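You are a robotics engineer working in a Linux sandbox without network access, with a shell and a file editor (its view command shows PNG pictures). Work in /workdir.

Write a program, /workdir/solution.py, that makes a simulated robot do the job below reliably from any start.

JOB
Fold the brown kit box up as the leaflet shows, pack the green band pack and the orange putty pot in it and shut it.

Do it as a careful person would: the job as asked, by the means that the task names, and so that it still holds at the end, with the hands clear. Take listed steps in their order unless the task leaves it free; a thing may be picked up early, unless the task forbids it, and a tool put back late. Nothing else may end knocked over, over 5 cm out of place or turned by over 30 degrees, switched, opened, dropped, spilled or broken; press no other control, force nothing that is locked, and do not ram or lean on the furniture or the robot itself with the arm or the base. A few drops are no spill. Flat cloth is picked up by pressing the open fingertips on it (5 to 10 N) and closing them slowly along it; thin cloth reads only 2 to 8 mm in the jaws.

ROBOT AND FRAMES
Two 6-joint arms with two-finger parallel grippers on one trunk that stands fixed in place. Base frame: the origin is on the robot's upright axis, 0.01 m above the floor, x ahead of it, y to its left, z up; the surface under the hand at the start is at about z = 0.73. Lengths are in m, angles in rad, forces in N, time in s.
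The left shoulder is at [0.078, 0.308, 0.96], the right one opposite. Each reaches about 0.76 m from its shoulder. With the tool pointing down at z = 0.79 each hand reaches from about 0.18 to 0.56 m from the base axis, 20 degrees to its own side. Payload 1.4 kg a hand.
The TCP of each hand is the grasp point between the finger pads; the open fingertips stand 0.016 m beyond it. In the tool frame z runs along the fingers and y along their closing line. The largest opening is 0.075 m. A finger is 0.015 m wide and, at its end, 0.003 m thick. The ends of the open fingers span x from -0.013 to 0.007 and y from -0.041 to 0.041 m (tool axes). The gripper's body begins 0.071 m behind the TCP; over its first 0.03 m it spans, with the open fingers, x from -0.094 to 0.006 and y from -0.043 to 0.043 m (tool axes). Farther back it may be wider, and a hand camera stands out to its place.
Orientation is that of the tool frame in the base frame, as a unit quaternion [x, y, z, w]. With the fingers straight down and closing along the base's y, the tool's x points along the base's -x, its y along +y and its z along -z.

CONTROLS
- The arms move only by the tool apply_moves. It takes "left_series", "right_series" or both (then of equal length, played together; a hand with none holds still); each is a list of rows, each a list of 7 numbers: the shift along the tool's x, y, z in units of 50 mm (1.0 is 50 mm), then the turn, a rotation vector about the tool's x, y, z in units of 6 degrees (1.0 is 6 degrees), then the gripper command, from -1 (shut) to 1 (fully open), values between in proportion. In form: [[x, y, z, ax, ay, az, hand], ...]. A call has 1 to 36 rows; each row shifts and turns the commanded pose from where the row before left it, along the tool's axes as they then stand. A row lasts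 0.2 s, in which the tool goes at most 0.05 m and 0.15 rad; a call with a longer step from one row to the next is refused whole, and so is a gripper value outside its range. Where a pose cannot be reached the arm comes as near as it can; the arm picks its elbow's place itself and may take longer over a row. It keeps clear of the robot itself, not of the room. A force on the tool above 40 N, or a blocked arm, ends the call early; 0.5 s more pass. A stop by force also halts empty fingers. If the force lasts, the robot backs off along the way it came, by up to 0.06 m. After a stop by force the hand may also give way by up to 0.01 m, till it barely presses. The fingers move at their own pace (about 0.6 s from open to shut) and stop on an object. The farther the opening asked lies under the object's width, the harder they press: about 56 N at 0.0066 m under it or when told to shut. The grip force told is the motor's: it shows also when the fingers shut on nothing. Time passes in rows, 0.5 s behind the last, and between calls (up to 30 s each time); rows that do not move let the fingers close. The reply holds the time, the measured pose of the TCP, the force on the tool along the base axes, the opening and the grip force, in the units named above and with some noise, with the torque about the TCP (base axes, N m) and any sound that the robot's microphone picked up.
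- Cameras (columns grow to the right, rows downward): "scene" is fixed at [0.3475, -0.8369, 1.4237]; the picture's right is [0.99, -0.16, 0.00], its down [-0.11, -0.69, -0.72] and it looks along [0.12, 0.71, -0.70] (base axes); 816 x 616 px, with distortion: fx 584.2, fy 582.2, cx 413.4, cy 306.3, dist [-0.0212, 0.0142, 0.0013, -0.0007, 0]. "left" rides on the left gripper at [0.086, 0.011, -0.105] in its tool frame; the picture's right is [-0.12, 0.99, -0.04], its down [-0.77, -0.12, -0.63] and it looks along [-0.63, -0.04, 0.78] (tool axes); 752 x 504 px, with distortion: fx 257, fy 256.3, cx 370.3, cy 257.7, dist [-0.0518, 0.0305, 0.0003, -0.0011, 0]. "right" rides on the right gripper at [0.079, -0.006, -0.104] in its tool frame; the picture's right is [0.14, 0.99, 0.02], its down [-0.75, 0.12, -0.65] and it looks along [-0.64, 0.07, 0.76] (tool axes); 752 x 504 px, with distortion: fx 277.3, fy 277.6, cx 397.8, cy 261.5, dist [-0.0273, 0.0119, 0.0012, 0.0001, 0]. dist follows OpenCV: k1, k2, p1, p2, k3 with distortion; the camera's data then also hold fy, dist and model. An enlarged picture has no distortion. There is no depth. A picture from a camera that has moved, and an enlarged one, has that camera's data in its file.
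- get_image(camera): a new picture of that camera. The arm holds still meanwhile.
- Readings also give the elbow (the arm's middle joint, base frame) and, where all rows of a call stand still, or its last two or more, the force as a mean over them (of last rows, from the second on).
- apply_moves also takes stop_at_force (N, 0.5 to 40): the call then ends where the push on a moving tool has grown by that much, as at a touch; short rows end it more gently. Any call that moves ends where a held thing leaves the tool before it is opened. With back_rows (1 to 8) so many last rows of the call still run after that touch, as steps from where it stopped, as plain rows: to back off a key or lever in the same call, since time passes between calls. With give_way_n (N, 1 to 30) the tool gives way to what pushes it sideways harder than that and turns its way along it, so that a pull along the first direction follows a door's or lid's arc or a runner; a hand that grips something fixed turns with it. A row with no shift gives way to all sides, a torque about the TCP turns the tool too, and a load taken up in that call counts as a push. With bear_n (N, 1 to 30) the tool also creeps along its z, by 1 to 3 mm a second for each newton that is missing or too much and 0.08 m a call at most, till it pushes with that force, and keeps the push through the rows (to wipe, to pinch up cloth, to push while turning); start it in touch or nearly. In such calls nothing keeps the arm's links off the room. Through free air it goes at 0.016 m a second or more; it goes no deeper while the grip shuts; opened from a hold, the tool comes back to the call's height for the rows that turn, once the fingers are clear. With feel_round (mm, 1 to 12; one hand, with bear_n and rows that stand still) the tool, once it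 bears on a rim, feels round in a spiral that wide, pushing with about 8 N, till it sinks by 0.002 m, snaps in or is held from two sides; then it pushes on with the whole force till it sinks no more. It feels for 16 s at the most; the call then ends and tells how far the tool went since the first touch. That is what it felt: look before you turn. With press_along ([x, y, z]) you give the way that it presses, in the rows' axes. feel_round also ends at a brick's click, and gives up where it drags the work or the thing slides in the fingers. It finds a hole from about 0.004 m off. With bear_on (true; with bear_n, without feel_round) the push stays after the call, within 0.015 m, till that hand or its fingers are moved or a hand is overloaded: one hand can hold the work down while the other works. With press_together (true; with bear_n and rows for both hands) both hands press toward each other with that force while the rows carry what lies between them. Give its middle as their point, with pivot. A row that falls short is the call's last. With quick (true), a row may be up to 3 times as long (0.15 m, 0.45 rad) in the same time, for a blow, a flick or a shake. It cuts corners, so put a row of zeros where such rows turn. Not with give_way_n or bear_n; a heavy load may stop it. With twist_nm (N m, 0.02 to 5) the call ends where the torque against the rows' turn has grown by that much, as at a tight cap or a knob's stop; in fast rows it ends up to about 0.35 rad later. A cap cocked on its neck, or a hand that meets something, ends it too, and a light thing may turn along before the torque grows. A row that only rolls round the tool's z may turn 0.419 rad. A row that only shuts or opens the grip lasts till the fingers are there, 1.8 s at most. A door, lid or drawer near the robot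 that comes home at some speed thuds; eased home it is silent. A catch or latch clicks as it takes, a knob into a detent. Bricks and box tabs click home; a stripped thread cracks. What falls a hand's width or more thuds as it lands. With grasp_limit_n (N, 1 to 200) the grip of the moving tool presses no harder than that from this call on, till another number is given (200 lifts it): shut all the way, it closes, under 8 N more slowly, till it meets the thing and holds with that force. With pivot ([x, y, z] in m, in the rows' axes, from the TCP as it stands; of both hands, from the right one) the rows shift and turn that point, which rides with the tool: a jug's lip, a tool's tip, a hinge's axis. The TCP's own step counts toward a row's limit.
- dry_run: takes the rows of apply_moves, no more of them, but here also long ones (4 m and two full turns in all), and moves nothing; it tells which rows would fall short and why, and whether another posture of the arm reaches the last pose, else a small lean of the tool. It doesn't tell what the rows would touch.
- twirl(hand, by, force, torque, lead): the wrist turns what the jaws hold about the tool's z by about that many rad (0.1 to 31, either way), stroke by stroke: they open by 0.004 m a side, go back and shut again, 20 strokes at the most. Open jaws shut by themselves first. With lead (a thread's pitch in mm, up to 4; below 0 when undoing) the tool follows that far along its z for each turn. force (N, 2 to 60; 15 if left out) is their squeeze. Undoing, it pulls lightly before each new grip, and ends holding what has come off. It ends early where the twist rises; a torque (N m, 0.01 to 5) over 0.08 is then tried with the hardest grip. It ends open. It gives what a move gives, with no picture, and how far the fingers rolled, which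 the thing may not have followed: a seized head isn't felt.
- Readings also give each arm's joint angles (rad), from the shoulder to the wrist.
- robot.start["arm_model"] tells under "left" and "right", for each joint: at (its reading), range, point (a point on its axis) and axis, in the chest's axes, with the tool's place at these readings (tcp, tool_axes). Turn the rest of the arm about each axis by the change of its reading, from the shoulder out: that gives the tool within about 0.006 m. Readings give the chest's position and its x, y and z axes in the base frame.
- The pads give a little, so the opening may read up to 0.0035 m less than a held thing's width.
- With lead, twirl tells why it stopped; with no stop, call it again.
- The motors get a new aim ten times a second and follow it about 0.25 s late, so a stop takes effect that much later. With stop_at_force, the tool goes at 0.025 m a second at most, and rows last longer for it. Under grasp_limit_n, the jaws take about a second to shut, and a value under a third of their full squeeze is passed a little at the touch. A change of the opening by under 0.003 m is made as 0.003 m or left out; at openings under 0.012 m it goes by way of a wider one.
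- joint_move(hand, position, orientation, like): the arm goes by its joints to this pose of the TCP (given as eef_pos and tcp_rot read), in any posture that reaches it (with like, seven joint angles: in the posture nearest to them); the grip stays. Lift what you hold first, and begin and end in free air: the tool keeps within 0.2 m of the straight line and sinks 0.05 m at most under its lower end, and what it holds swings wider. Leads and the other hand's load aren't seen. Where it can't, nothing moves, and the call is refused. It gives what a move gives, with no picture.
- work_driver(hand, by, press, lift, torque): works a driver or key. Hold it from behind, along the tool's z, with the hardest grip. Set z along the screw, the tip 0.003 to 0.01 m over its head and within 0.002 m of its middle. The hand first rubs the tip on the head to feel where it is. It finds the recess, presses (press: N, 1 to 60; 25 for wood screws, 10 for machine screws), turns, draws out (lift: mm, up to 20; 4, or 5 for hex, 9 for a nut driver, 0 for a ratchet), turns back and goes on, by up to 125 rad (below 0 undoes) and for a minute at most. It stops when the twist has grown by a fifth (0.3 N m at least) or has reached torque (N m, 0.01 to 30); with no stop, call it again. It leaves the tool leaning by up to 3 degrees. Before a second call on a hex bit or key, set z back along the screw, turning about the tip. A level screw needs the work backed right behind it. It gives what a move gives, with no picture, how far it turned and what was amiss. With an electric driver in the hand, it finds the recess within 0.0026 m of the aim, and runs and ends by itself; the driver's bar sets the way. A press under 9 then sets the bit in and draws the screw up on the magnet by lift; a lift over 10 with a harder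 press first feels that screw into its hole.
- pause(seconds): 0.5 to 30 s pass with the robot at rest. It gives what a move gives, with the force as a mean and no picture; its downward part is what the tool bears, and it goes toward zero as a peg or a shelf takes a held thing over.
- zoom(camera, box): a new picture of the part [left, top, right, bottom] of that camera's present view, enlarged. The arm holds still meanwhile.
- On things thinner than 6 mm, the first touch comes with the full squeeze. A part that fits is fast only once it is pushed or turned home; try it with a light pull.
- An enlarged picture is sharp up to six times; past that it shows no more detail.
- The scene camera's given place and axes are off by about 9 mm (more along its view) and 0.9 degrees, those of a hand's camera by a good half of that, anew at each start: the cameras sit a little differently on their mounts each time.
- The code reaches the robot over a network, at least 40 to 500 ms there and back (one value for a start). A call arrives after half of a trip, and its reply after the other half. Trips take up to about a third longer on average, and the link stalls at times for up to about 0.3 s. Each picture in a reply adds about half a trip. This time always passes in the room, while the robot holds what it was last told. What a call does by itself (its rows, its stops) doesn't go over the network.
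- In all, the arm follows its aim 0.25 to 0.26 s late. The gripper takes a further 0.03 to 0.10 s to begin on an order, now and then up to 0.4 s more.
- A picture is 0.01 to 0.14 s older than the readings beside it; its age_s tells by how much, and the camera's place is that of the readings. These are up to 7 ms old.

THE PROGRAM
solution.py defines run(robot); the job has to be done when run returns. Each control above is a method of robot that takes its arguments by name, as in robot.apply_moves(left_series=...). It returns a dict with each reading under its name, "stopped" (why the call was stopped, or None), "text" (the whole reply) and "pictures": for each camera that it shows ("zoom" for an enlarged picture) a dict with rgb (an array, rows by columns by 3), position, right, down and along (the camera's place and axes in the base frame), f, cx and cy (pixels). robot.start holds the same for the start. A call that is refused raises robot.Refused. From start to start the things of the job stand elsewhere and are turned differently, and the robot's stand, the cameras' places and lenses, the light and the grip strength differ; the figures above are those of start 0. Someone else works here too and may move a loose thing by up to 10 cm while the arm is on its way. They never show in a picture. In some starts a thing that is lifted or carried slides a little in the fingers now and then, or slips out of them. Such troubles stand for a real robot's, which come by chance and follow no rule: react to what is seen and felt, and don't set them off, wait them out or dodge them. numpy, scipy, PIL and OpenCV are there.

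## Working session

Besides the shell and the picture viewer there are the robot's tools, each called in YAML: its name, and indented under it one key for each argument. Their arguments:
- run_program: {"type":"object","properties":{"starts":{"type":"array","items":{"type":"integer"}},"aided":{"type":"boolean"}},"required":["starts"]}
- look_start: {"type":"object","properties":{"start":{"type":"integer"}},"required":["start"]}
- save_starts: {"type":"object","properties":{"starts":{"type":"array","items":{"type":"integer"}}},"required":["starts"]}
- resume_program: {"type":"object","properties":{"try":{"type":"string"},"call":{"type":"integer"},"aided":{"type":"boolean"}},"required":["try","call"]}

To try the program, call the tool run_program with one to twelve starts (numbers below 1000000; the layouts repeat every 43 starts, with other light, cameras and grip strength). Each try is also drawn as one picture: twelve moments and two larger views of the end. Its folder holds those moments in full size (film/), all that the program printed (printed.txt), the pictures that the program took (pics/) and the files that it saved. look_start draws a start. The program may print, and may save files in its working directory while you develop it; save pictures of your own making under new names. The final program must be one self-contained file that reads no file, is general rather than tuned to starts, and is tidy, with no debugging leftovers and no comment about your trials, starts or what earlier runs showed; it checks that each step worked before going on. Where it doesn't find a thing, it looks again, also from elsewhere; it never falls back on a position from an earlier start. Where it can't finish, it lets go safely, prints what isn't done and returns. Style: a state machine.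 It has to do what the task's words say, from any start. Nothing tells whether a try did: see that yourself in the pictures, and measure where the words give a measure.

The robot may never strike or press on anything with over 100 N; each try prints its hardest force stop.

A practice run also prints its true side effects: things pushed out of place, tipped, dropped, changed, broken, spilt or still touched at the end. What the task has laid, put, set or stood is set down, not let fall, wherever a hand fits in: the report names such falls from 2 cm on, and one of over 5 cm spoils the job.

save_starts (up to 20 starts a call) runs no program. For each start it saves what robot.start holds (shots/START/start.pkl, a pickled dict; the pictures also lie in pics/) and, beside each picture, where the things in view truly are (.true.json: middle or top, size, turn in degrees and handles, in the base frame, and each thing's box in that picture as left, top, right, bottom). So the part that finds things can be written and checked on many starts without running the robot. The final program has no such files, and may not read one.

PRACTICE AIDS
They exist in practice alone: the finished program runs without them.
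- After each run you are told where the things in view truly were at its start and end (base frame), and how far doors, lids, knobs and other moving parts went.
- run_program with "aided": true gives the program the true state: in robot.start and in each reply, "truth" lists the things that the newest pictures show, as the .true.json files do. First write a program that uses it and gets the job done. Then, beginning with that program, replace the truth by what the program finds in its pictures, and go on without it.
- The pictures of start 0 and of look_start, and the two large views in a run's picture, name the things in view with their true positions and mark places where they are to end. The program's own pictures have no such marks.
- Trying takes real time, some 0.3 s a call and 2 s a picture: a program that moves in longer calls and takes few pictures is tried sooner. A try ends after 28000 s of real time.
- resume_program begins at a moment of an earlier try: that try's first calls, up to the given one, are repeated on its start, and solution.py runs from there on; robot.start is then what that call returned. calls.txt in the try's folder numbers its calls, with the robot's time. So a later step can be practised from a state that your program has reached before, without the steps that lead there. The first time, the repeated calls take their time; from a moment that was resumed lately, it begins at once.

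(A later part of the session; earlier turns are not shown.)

```bash
cd /workdir && for s in 0 1 7; do echo == $s; ./L 080:$s; done; grep -n "def sweep" -A32 src/*.py; cat src/i_table.py
```

```text
== 0
/workdir/runs/080_start0
#21 item green 1.0 [546 25 738] 93 [556 26 749] 94.0 0
#21 item orang 1.0 [585 -100 738] 0 [591 -101 752] 96.0 0
#21 uncover 12
#21 roomiest 6.7 18
#40 A flap=-0
#45 A flap=-0
#50 survey 12
#59 fit r 0.93 d [-4 3 -5] 0 SHORTS [3 -17]
#70 item green 1.0 [552 23 737] 94 [556 26 749] 94.0 0
#70 item orang 1.0 [590 -100 737] 0 [591 -101 752] 96.0 0
#70 uncover 1
#70 sides 1
#72 [[0.423, -0.528, 0.731], [0.238, -0.648, 0.735], [0.323, -0.78, 0.735], [0.497, -0.712, 0.74]]

== 1
/workdir/runs/080_start1
#21 item green 0.75 [559 30 756] 139 [562 32 764] 136.0 0
#21 item orang 1.0 [576 -97 756] 0 [577 -98 767] 116.0 0
#21 uncover 97
#21 roomiest 5.9 20
#42 A flap=-2
#47 A flap=-3
#52 survey 97
#61 fit r 0.93 d [-5 6 1] 1 SHORTS [0 -29]
#72 item green 1.0 [548 32 757] 140 [562 32 764] 136.0 0
#72 item orang 1.0 [574 -85 758] 0 [577 -98 767] 116.0 0
#72 uncover 43
#72 roomiest 6.1 19
#91 A flap=-1
#96 A flap=-2
#101 survey 43
#110 fit r 0.93 d [-2 7 3] 1 SHORTS [2 -52]
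#121 item green 1.0 [554 35 758] 137 [562 32 764] 136.0 0
#121 item orang 1.0 [574 -88 759] 0 [577 -98 767] 116.0 0
#121 uncover 7
#121 sides 7
#123 [[0.368, -0.536, 0.748], [0.2, -0.657, 0.75], [0.299, -0.799, 0.756], [0.462, -0.735, 0.755]]

== 7
/workdir/runs/080_start7
#21 item green 1.0 [508 31 743] 102 [514 27 751] 102.0 0
#21 item orang 0.97 [534 -72 743] 0 [531 -71 754] 116.0 0
#21 uncover 69
#21 roomiest 6.8 19
#32 felt 2.8
#40 A flap=-1
#45 A flap=-1
#50 survey 69
#59 fit r 0.87 d [-1 2 3] 0 SHORTS [1 -24]
#70 item green 1.0 [514 29 743] 102 [514 27 751] 102.0 0
#70 item orang 1.0 [533 -71 743] 0 [531 -71 754] 116.0 0
#70 uncover 54
#70 roomiest 5.3 19
#82 felt 3.8
#90 A flap=1
#95 A flap=-1
#100 survey 54
#109 fit r 0.89 d [1 3 1] 1 SHORTS [-4 -46]
#120 item green 1.0 [516 31 742] 102 [514 27 751] 102.0 0
#120 item orang 1.0 [532 -71 742] 0 [531 -71 754] 116.0 0
#120 uncover 30
#120 sides 30
#122 [[0.266, -0.504, 0.733], [0.097, -0.614, 0.735], [0.238, -0.763, 0.738], [0.353, -0.705, 0.741]]

src/e_room.py:80:    def sweep(self, corners):
src/e_room.py-81-        """The poses along straight lines in joint space."""
src/e_room.py-82-        for a, b in zip(corners, corners[1:]):
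src/e_room.py-83-            count = int(np.abs((b - a) * [3, 3, 2, 1.5, 1.5, 1]).max() / 0.13) + 1
src/e_room.py-84-            for share in np.arange(1, count + 1) / count:
src/e_room.py-85-                yield forward(self.hand, a + (b - a) * share)
src/e_room.py-86-
src/e_room.py-87-    def route(self, start, goal, gap):
src/e_room.py-88-        """Poses that lead through free air from start to goal."""
src/e_room.py-89-        def joints(pose):
src/e_room.py-90-            return solve_joints(self.hand, pose)[0]
src/e_room.py-91-
src/e_room.py-92-        ends = joints(start), joints(goal)
src/e_room.py-93-        if self.room(goal, gap) < 3 * TIGHT:
src/e_room.py-94-            raise Trouble("the %s hand's way is barred" % self.hand)
src/e_room.py-95-        ends_room = [min(self.room(pose, gap), 10 * MM) - 3 * MM for pose in (start, goal)]
src/e_room.py-96-
src/e_room.py-97-        def shortfall(pose):
src/e_room.py-98-            return min(10 * MM, *(room + 0.1 * np.linalg.norm(pose[:3, 3] - end[:3, 3])
src/e_room.py-99-                                  for room, end in zip(ends_room, (start, goal)))) - self.room(pose, gap)
src/e_room.py-100-
src/e_room.py-101-        def detours():
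src/e_room.py-102-            yield []
src/e_room.py-103-            for height in (0.03, 0.06, 0.1, 0.15):
src/e_room.py-104-                over = [joints(shifted(pose, height * Z)) for pose in (start, goal)]
src/e_room.py-105-                yield from (over[:1], over[1:], over)
src/e_room.py-106-            for way, height in itertools.product(ASIDE, (0.02, 0.06, 0.12)):
src/e_room.py-107-                out, back = ([joints(shifted(pose, way + up * Z)) for up in (0, height)] for pose in (start, goal))
src/e_room.py-108-                yield from (back[::-1], out, out + back[::-1])
src/e_room.py-109-            for spread in np.linspace(0.1, 0.6, 400):
src/e_room.py-110-                share = CHANCE.random()
src/e_room.py-111-                yield [end + (PARKED[self.hand] - end) * share * CHANCE.random(6) + CHANCE.normal(0, spread / 2, 6)
src/e_room.py-112-                       for end in ends]
--
src/h_skills.py:423:    def sweep(self, covered):
src/h_skills.py-424-        """Takes a cloth off these points of the card, while the other hand holds the blank."""
src/h_skills.py-425-        belief = self.belief
src/h_skills.py-426-        x, y, _ = apply(inverse(belief.box), covered).T
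src/h_skills.py-427-        start = np.clip(x[y >= np.median(y)].mean(), -0.06, 0.06), y.max() + 8 * MM
src/h_skills.py-428-        sweeps = self.families(Sweep, (start, np.ptp(y) + 6 * MM), [], [(60, 120), (-5, 5), (15, 40)])
src/h_skills.py-429-        sweep, hold = self.choose(sweeps, self.holds(ON_FLOOR, 15, ()))
src/h_skills.py-430-        hand = sweep.hand
src/h_skills.py-431-        self.hold_down(hold)
src/h_skills.py-432-        self.home_in(hand, sweep.hover)
src/h_skills.py-433-        start, way = shifted(self.land(hand, belief.box @ sweep.local), 2 * MM * Z), -belief.box[:3, 1]
src/h_skills.py-434-        edge = shifted(start, sweep.length * way)
src/h_skills.py-435-        self.move(hand, [start, edge, SHUT, SHUT], 0.006, grasp_limit_n=30)
src/h_skills.py-436-        self.where(hand)
src/h_skills.py-437-        fine(self,hand,'flap')
src/h_skills.py-438-        end, behind = shifted(edge, (sweep.length + 6 * MM) * way + 4 * MM * Z), 0
src/h_skills.py-439-        for _ in range(4):
src/h_skills.py-440-            self.move(hand, [pressing(hand, end, min(120 * behind, 8) * way)], 0.005)
src/h_skills.py-441-            self.where(hand)
src/h_skills.py-442-            behind += (apply(end, TIP) - apply(self.pose(hand), TIP)) @ way
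src/h_skills.py-443-        fine(self,hand,'flap')
src/h_skills.py-444-        self.move(hand, [end, sweep.gap, sweep.gap, sweep.gap, shifted(start, 5 * MM * Z), sweep.hover(belief.box)], 0.012)
src/h_skills.py-445-        self.lift_off()
src/h_skills.py-446-
src/h_skills.py-447-    def shift(self, walls, stand):
src/h_skills.py-448-        """Slides the box to another stand by one of its upright walls."""
src/h_skills.py-449-        belief, goal = self.belief, self.belief.box_at(stand)
src/h_skills.py-450-        self.lift_off()
src/h_skills.py-451-        grip, = self.choose(self.families(Grip, (), [walls, HANDS, SIGNS], [(-48, 48), (-0.055, 0.055)], [belief.box, goal]))
src/h_skills.py-452-        hand = grip.hand
src/h_skills.py-453-        self.park(OTHER[hand])
src/h_skills.py-454-        self.home_in(hand, grip.hover)
src/h_skills.py-455-        box = belief.box


# ----------------------------------------------------------------------------
# The table from above
# ----------------------------------------------------------------------------

CELL = 4 * MM
SHADOW = PLATFORM[0][1] + 0.025
CORNER = np.array([-0.1, -0.8, 0])
GRID = CORNER + np.stack(np.mgrid[:260, :350, :1], -1)[:, :, 0] * CELL


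def painted(shapes, size=GRID.shape[:2], corner=CORNER):
    """A map with the convex hulls of these sets of points filled in."""
    out = np.zeros(size, np.float32)
    for points in shapes:
        cells = np.round((points - corner)[:, 1::-1] / CELL * 16).astype(np.int32)
        cv2.fillConvexPoly(out, cv2.convexHull(cells), 1, shift=4)
    return out


def grown(area, distance):
    return cv2.distanceTransform((area == 0).astype(np.uint8), cv2.DIST_L2, 5) * CELL <= distance


def outlines(angles):
    return [apply(pose, PANELS[name].outline) for name, pose in panel_frames(angles).items()]


class Overhead:
    """A view laid onto a level plane, with its colours as logarithms relative to the table's."""

    def __init__(self, belief, view, height=0.0):
        camera = belief.camera(view)[0]
        self.eye, self.level = camera[:3, 3], belief.box[2, 3] + height
        points = apply(inverse(camera), GRID + self.level * Z)
        pixels = view.pixels(points)
        self.seen = view.inside(pixels) & (sample(view.hidden, pixels) == 0)
        self.seen &= np.abs(points[..., :2]).max(-1) < 1.6 * points[..., 2]
        self.seen &= np.linalg.norm(points, axis=-1) < 3 * (self.eye[2] - self.level)
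        colour = np.log(sample(view.smooth, pixels))
        self.colour = colour - self.table_colour(colour)
        self.warmth = self.colour[..., 0] - self.colour[..., 2]

    def table_colour(self, colour):
        """The usual colour of the brighter parts before the robot."""
        middle = colour[self.seen & (np.linalg.norm(GRID - (0.5, -0.25, 0), axis=-1) < 0.3)]
        if not len(middle):
            return np.zeros(3)
        return np.median(middle[middle[:, 2] > np.percentile(middle[:, 2], 92) - 0.25], 0)

    def card(self):
        """From 1 where it shows card to -1 where it shows something else."""
        return (np.clip(np.minimum(self.warmth - 0.2, 0.8 - self.warmth) / 0.07, -1, 1) * self.seen).astype(np.float32)

    def cast(self, points):
        """Where points appear on the plane."""
        rays = points - self.eye
        return self.eye + rays * ((self.level - self.eye[2]) / np.minimum(rays[:, 2:], -0.03))


def locate_box(belief, views, turns):
    """Searches the table for the box as it is believed to be folded; gives how well it matches, up to 1."""
    overheads = [Overhead(belief, view) for view in views]
    half, centre = 100, belief.box[:3, 3]
    cards = [np.pad(overhead.card(), half) for overhead in overheads]
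    best = -np.inf,
    for yaw in belief.yaw + np.asarray(turns):
        shapes = [apply(frame(spin(Z, yaw), centre), outline) for outline in outlines(belief.angles)]
        masks = [painted(map(overhead.cast, shapes), (2 * half + 1,) * 2, centre - half * CELL) for overhead in overheads]
        scores = sum(cv2.matchTemplate(card, mask, cv2.TM_CCORR) for card, mask in zip(cards, masks))
        best = max(best, (scores.max(), yaw, np.unravel_index(scores.argmax(), scores.shape), masks))
    score, yaw, (row, column), masks = best
    seen = sum((np.abs(card[row:row + 2 * half + 1, column:column + 2 * half + 1]) * mask).sum()
               for card, mask in zip(cards, masks))
    belief.expect_box(*GRID[row, column, :2], (yaw + 180) % 360 - 180, 12 * MM, 3)
    return score / (seen + 300)


def prism(points, low, high):
    return np.vstack([np.asarray(points) * [1, 1, 0] + level * Z for level in (low, high)])


class TableMap:
    """What surrounds the flat blank: the table's near edge, the instruments on its left, and loose things."""

    def __init__(self, belief, views):
        overheads = [Overhead(belief, view) for view in views]
        colours = np.ma.array([o.colour for o in overheads], mask=[np.dstack([~o.seen] * 3) for o in overheads])
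        colour = np.ma.median(colours, 0).data
        warmth = colour[..., 0] - colour[..., 2]
        self.centre = belief.box[:3, 3]
        blank = painted(apply(belief.box, outline) for outline in outlines({}))
        seen = ~colours.mask.all((0, 3))
        self.known = seen & ~grown(blank, 6 * MM)
        self.dark = (colour.mean(2) < -0.4) & (warmth > -0.4) & (GRID[..., 0] > SHADOW)
        self.fence = self.border(90, 14)
        self.brink = self.border(bearing_of(self.fence[0]) + 90, 4)
        within = (self.support(GRID) > 0.02) & (self.before_fence(GRID) > 8 * MM) & (GRID[..., 0] > SHADOW)
        things = (np.abs(warmth - 0.07) > 0.14) | (colours.mean(3).max(0).filled(0) < -0.5)
        things = (np.where(self.known, things, warmth < -0.2) & seen & within).astype(np.uint8)
        things = cv2.morphologyEx(things, cv2.MORPH_OPEN, np.ones((3, 3)))
        table = self.centre[2]
        self.pieces, self.covered = {}, np.zeros((0, 3))
        for number, contour in enumerate(cv2.findContours(things, cv2.RETR_EXTERNAL, cv2.CHAIN_APPROX_NONE)[0]):
            columns, rows = cv2.convexHull(contour)[:, 0].T
            hull = GRID[rows, columns]
            if 100 < cv2.contourArea(contour) and np.linalg.norm(hull - (0.42, -0.2, 0), axis=1).min() < 0.42:
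                area = (painted([hull]) > 0) & (things > 0)
                heap = np.median(colour[area]) < -0.55 and np.median(warmth[area]) < -0.3
                self.pieces["cloth" if heap else "flat", number] = prism(hull, 0, table + (0.07 if heap else 0.01))
                if heap:
                    self.covered = np.vstack([self.covered, GRID[area & grown(blank, CELL)]])
        taken = painted(self.pieces.values()) + (self.before_fence(GRID) < 0) > 0
        outside, inside = (cv2.distanceTransform(area.astype(np.uint8), cv2.DIST_L2, 5) for area in (~taken, taken))
        self.spare = (outside - inside) * CELL
        for (way, distance), start, height in ((self.fence, 10 * MM, 0.125), (self.brink, 0, 0)):
            corners = [way * (distance + depth) + np.cross(way, Z) * along for depth in (start, 1) for along in (-1, 1)]
            self.pieces["border", height] = prism(corners, 0, table + height)

    def border(self, bearing, play):
        """The straight line, roughly across this bearing, at which the bright table ends: its normal and distance."""
        best = 0.2, 0.3 + self.centre @ heading(bearing), tuple(heading(bearing))
        near = self.known & (np.abs((GRID - self.centre) @ heading(bearing + 90)) < 0.33)
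        for way in map(heading, bearing + np.arange(-play, play + 0.1, 0.5)):
            bins = np.clip(((GRID - self.centre)[near] @ way / CELL).astype(int), 0, 120)
            share = np.bincount(bins, self.dark[near], 121) / (np.bincount(bins, minlength=121) + 4)
            rise = np.correlate(share, [-0.1] * 6 + [-0.2] * 2 + [0.5] * 2) - 0.002 * np.arange(112)
            step = rise[15:].argmax() + 15
            best = max(best, (rise[step], (step + 8) * CELL + self.centre @ way, tuple(way)))
        return np.array(best[2]), best[1]

    def clearance(self, points):
        return sample(self.spare, (points - CORNER)[..., 1::-1] / CELL)

    def support(self, points):
        """How far points are within the table's near edge."""
        return self.brink[1] - points @ self.brink[0]

    def before_fence(self, points):
        return self.fence[1] - points @ self.fence[0]


# ----------------------------------------------------------------------------
# The things to be packed
# ----------------------------------------------------------------------------

ROUND = np.array([heading(angle) for angle in range(5, 360, 10)])
MAT = 10 * MM


class Item:
    """A flat thing of a strong colour; its pose is that of the middle of its underside."""

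    def __init__(self, name, size, corner, edge, tint, berths):
        self.name, self.size, self.tint = name, np.array(size) * MM, np.array(tint)
        self.round = size[0] == size[1]
        core, rises = np.sign(ROUND) * (self.size / 2 - corner * MM), np.radians([0, 45, 90])
        self.body = np.vstack([prism(core + ROUND * (corner - edge + edge * np.sin(rise)) * MM, low, self.size[2] - low)
                               for rise, low in zip(rises, edge * (1 - np.cos(rises)) * MM)])
        self.bulk = self.body + 4 * MM * np.sign(self.body - self.body.mean(0))
        self.berths = [frame(spin(Z, yaw), (sx * x * MM, sy * y * MM, 0)) for x, y, yaw in berths
                       for sx in (1, -1) for sy in (1, -1)]
        self.pose, self.grip, self.packed = None, None, None

    def rays(self, view):
        """The camera's rays that show its colour, and which of them are in plain sight."""
        colour = np.log(view.smooth)
        colour -= np.median(colour[colour[..., 2] >= np.percentile(colour[..., 2], 90)], 0)
        strength = ((colour @ self.tint.T).min(2) * (view.smooth.max(2) > 35)).astype(np.float32)
        broad = cv2.morphologyEx(strength, cv2.MORPH_OPEN, np.ones((5, 5)))
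        labels = cv2.connectedComponents((strength > np.clip(broad + 0.15, 0.25, 1)).astype(np.uint8))[1]
        pixels = np.argwhere(np.isin(labels, labels[broad > 1.1]))[:, ::-1]
        if not len(pixels):
            return np.zeros((0, 3)), np.zeros(0, bool)
        flat = cv2.undistortPoints(((pixels - view.centre) / view.focal)[:, None], np.eye(3), view.dist)[:, 0]
        return np.c_[flat, np.ones(len(flat))], view.inside(pixels) & (view.hidden[pixels[:, 1], pixels[:, 0]] == 0)

    def fit(self, camera, rays, plain, guesses, spreads):
        """The pose near one of the guesses whose outline best matches the rays, and the share that matches."""
        reach = rays @ ROUND.T
        plain, reach = plain[reach.argmax(0)], reach.max(0)

        def misses(change, guess):
            body = apply(inverse(camera) @ guess @ twist(change * spreads), self.body)
            depth = np.maximum(body[:, 2:], 0.01)
            off = ((body / depth @ ROUND.T).max(0) - reach)[plain] / (0.004 + MM / depth.mean())
            return np.r_[np.sign(off) * np.sqrt(np.log1p(off ** 2)), change]

        result, guess = min(((least_squares(misses, np.zeros(6), max_nfev=40, args=(guess,)), guess)
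                             for guess in guesses), key=lambda found: found[0].cost)
        return guess @ twist(result.x * spreads), (np.abs(result.fun[:-6]) < 1.35).sum() / len(ROUND)

    def find(self, belief, table_map, view):
        """Its pose where a view shows it lying, and how much of its outline matches."""
        camera = belief.camera(view)[0]
        rays, plain = self.rays(view)
        ways = rays @ camera[:3, :3].T
        spots = camera[:3, 3] + ways * ((belief.box[2, 3] + self.size[2] - camera[2, 3]) / np.minimum(ways[:, 2:], -0.01))
        on_table = (table_map.before_fence(spots) > -0.03) & (table_map.support(spots) > 0)
        on_table &= np.linalg.norm((spots - (0.5, -0.1, 0))[:, :2], axis=1) < 0.42
        if on_table.sum() < 60:
            return None, 0
        own = on_table & (np.linalg.norm(spots - np.median(spots[on_table], 0), axis=1) < self.size[0] + 0.02)
        middle = np.append(cv2.minAreaRect(spots[own if own.any() else on_table, :2].astype(np.float32))[0], belief.box[2, 3])
        in_box = (np.abs(apply(inverse(belief.box), middle)) < 0.08).all()
        middle[2] += HALF_CARD if in_box else MAT * (table_map.clearance(middle[None])[0] < 0.01) - HALF_CARD
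        guesses = [frame(spin(Z, yaw), middle) for yaw in range(0, 1 if self.round else 180, 30)]
        return self.fit(camera, rays[own], plain[own], guesses, (0.03, 0.03, 0.0005, 0.002, 0.002, 0 if self.round else 0.6))


def make_items():
    return [Item("green band pack", (100, 46, 18), 9, 8, [(-2.5, 2.5, 0), (0, 5, -5)], [(38, 0, 90), (20, 24, 0)]),
            Item("orange putty pot", (56, 56, 24), 28, 2, [(1.9, -0.95, -0.95), (2.65, -2.65, 0)], [(42, 28, 0)])]
```

View /workdir/runs/080_start1/film.png

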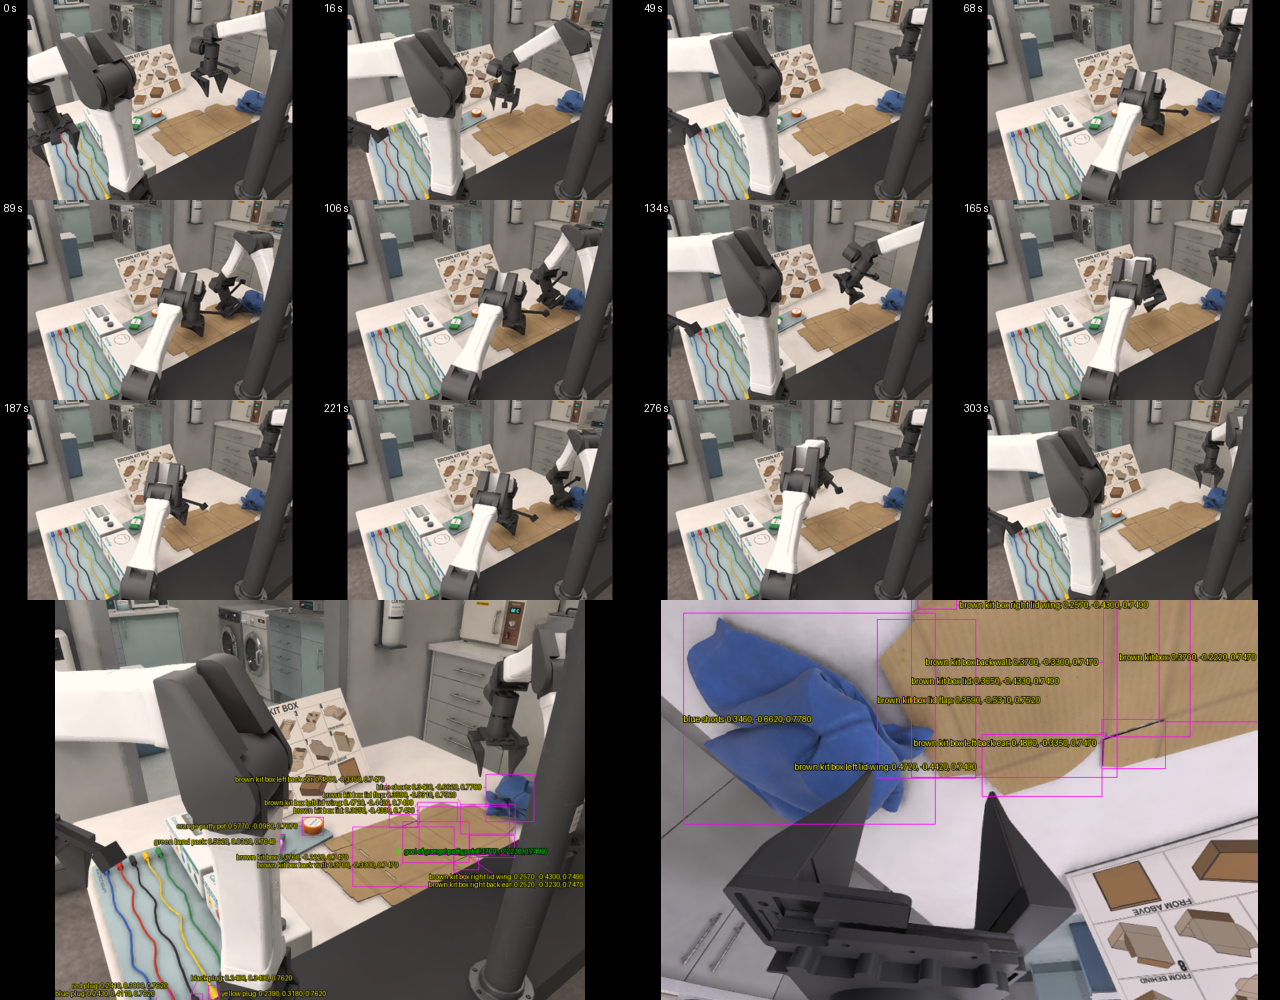

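```bash
cd /workdir && for s in 0 1 7; do echo == $s; grep -E "tip|TEXT" runs/080_start$s/log.txt | cut -c1-200; done; ls runs/080_start1/pics | grep png | tr '\n' ' '; cat tmp/sh.py
```

```text
== 0
#32 t67.2 left tip [ 0.2 52.2  0.8] lag [1.4 1.2 5.1] F [ 2.  -6.3  7.5] gap 0.0 42.9 tilt [2.1 1.2]
#33 t68.5 left tip [-0.4 55.4 -1.3] lag [17.1 -9.5 16.2] F [ 1.2 -3.5 16.3] gap 0.0 43.3 tilt [2.7 1.1]
#38 t79.4 right tip [ -59.1 -315.2    6.1] lag [-2.4  1.4  3.6] F [-2.4  5.5 11. ] gap 55.1 0.3 tilt [ 5.5 22.3]
#39 t85.0 right tip [ -57.8 -342.9    9.9] lag [-1.2 -1.2  1.8] F [ 1.7 -0.3  1.4] gap 4.9 30.7 tilt [ 5.2 22.8]
#41 t87.3 right tip [ -57.2 -371.7   11.4] lag [-0.6  1.  -0.6] F [-3.   3.5  2.1] gap 4.9 30.1 tilt [ 4.5 22.5]
#42 t88.2 right tip [ -57.1 -371.8   11.5] lag [-0.6  1.3 -0.8] F [-3.7  2.9  2.8] gap 4.9 30.1 tilt [ 4.4 22.4]
#43 t89.1 right tip [ -57.1 -371.3   11. ] lag [-0.7  2.3 -1.6] F [-3.2  2.6  1.8] gap 4.9 30.5 tilt [ 4.5 22.4]
#44 t90.0 right tip [ -57.2 -371.5   11.1] lag [-1.1  2.6 -2. ] F [-2.9  2.4  1.6] gap 4.9 29.9 tilt [ 4.5 22.4]
== 1
#33 t75.1 left tip [-55.5   8.2  -0.6] lag [-2.4 -0.2  7.5] F [ 2.9 -3.8 10.5] gap 0.0 40.3 tilt [-1.1  3.6]
#34 t76.5 left tip [-56.7  11.6  -1.9] lag [ -0.5 -22.9  17.6] F [-0.2 -0.1 13.5] gap 0.0 40.8 tilt [-1.2  2.9]
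#40 t90.2 right tip [  15.3 -309.5    4. ] lag [-1.9  1.6  2.8] F [-2.6  5.   9.2] gap 54.7 0.0 tilt [ 1.4 27.9]
#41 t95.3 right tip [   9.6 -342.2    7. ] lag [-7.6  0.8  0.9] F [1.1 5.1 7. ] gap 6.8 27.5 tilt [ 2.8 27.9]
#43 t98.3 right tip [   9.2 -371.4    6.8] lag [-7.9  9.5 -3.3] F [-3.6 10.5 12.1] gap 6.5 26.6 tilt [ 2.6 26. ]
#44 t99.4 right tip [  10.2 -374.1    7.4] lag [-7.7 10.  -5.4] F [-4.9 11.5  9.9] gap 6.5 26.4 tilt [ 2.7 26.3]
#45 t100.5 right tip [  10.2 -374.3    7.6] lag [-8.1 12.1 -7.2] F [-2.6 11.8  8.8] gap 6.5 26.3 tilt [ 2.7 26.3]
#46 t101.6 right tip [  10.4 -374.4    7.7] lag [-8.4 14.1 -9. ] F [-4.5 11.6  9.7] gap 6.5 26.7 tilt [ 2.7 26.5]
#83 t198.2 left tip [-34.8  63.4  -0.1] lag [-3.7 -1.7  8.2] F [ 3.1 -5.4  6.9] gap 0.0 40.6 tilt [-2.3  5.2]
#84 t199.7 left tip [-35.5  65.3  -1.6] lag [ -2.2 -22.   16.8] F [-2.9  2.3 12.5] gap 0.0 41.0 tilt [-2.7  4.1]
#89 t212.5 right tip [  12.6 -313.7    4.1] lag [-0.4  1.   1.5] F [-1.5  4.6  9.4] gap 54.7 0.0 tilt [ 3.4 23.9]
#90 t217.4 right tip [   8.8 -341.4    6.1] lag [-4.2  1.  -0. ] F [0.8 1.6 3.6] gap 5.3 48.7 tilt [ 4.2 24.1]
#92 t220.2 right tip [   9.  -365.9    6. ] lag [-4.  10.3 -4.2] F [-4.5 11.7  7.7] gap 5.7 30.5 tilt [ 3.8 21.7]
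#93 t221.3 right tip [   9.1 -366.4    5.9] lag [-5.2 13.8 -7.2] F [-2.1 10.7  8.2] gap 5.7 29.9 tilt [ 3.9 21.7]
#94 t222.4 right tip [   9.6 -369.3    6.9] lag [-5.7 14.6 -9.1] F [-0.9  9.9  4.3] gap 5.7 30.2 tilt [ 4.  22.2]
#95 t223.4 right tip [   9.4 -370.2    6.8] lag [ -6.6  16.3 -11.2] F [-4.5 11.6  6.5] gap 5.7 29.9 tilt [ 4.  22.3]
== 7
#32 t77.3 left tip [10.8 38.1 -2. ] lag [-1.1 -0.4  6. ] F [ 2.1 -6.   9.5] gap 0.0 42.9 tilt [ 0.5 -0.2]
#33 t78.6 left tip [ 8.5 37.4 -1.2] lag [ 4.1  7.3 13.9] F [-2.3  3.5 16.5] gap 0.0 43.2 tilt [ 0.8 -0.3]
#38 t91.6 right tip [   5.2 -313.2    4.7] lag [-2.2  0.1  2.1] F [ 0.   5.6 10.9] gap 54.8 0.0 tilt [-1.3 25.2]
#39 t97.0 right tip [   3.7 -344.4    8.2] lag [-3.7 -1.6  1.5] F [-0.2  3.5  5.8] gap 5.3 31.6 tilt [-1.1 25.8]
#41 t100.1 right tip [   6.3 -370.7    8.4] lag [-0.7  7.7 -1.8] F [ 0.3 12.8 13.1] gap 5.3 31.8 tilt [-1.6 23.4]
#42 t101.2 right tip [   6.5 -371.2    8.4] lag [-1.3  9.9 -3.9] F [-1.1 12.1 14.5] gap 5.3 31.6 tilt [-1.7 23.4]
#43 t102.3 right tip [   6.8 -371.7    8.6] lag [-1.8 12.  -5.6] F [ 0.5 13.4 14. ] gap 5.3 31.1 tilt [-1.6 23.5]
#44 t103.4 right tip [   6.5 -372.2    8.8] lag [-2.8 13.8 -7.3] F [ 1.5 14.6 12.8] gap 5.3 31.7 tilt [-1.7 23.6]
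#82 t206.1 left tip [-17.8  55.5  -2.7] lag [-1.2  0.1  7. ] F [-4.6  7.4  6.7] gap 0.0 43.1 tilt [-0.3  0.1]
#83 t207.4 left tip [-20.1  54.6  -2. ] lag [ 2.1  8.5 12.4] F [-2.5  5.6 13.3] gap 0.0 42.3 tilt [-0.2  0.5]
#88 t220.5 right tip [ -17.8 -313.3    4.6] lag [-2.8  3.3  2.2] F [-0.3  6.7 12.8] gap 54.5 0.1 tilt [ 2.3 25.3]
#89 t225.6 right tip [ -16.9 -343.7    8.4] lag [-1.8  0.4  1.8] F [-0.2  0.2  1.2] gap 5.3 27.6 tilt [ 2.1 26. ]
#91 t228.5 right tip [ -20.2 -367.5    7.7] lag [-4.8 10.1 -2.4] F [-1.7 11.5 11.1] gap 5.3 27.5 tilt [ 2.4 24. ]
#92 t229.6 right tip [ -20.2 -368.7    7.9] lag [-6.1 12.8 -5. ] F [-0.2 10.9  8.3] gap 5.3 27.0 tilt [ 2.4 24. ]
#93 t230.7 right tip [ -20.  -368.9    8.1] lag [-7.1 16.  -7.3] F [-1.1 11.4  9.2] gap 5.3 27.1 tilt [ 2.4 24. ]
#94 t231.8 right tip [ -19.8 -370.6    8.5] lag [-8.  17.6 -9.5] F [ 0.9 10.9  6.8] gap 5.3 26.9 tilt [ 2.2 24.3]
000_left.png 000_right.png 000_scene.png 001_scene.png 002_left.png 003_right.png 007_right.png 009_right.png 012_right.png 018_left.png 020_left.png 023_left.png 027_scene.png 032_left.png 046_right.png 054_right.png 060_right.png 069_scene.png 070_left.png 071_right.png 074_right.png 076_right.png 079_right.png 084_left.png 086_left.png 089_left.png 093_scene.png 097_left.png 109_right.png 115_right.png 121_right.png 128_scene.png 129_left.png 130_right.png 132_right.png 134_right.png 137_right.png 142_left.png 144_left.png 146_left.png 150_scene.png 152_right.png import pickle,glob,sys
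for r in sys.argv[1:]:
    last=None
    for f in sorted(glob.glob(f'/workdir/runs/{r}/fit*.pkl')):
        T=pickle.load(open(f,'rb'))['truth'];t=T.get('blue shorts')
        if t and (last is None or max(abs(a-b) for a,b in zip(t['centre'],last))>.002):
            last=t['centre'];print(r,f[-7:-4],{k:v for k,v in t.items() if k not in('name','box')},T.get('B',{}).get('centre'),T.get('B',{}).get('yaw'))
```

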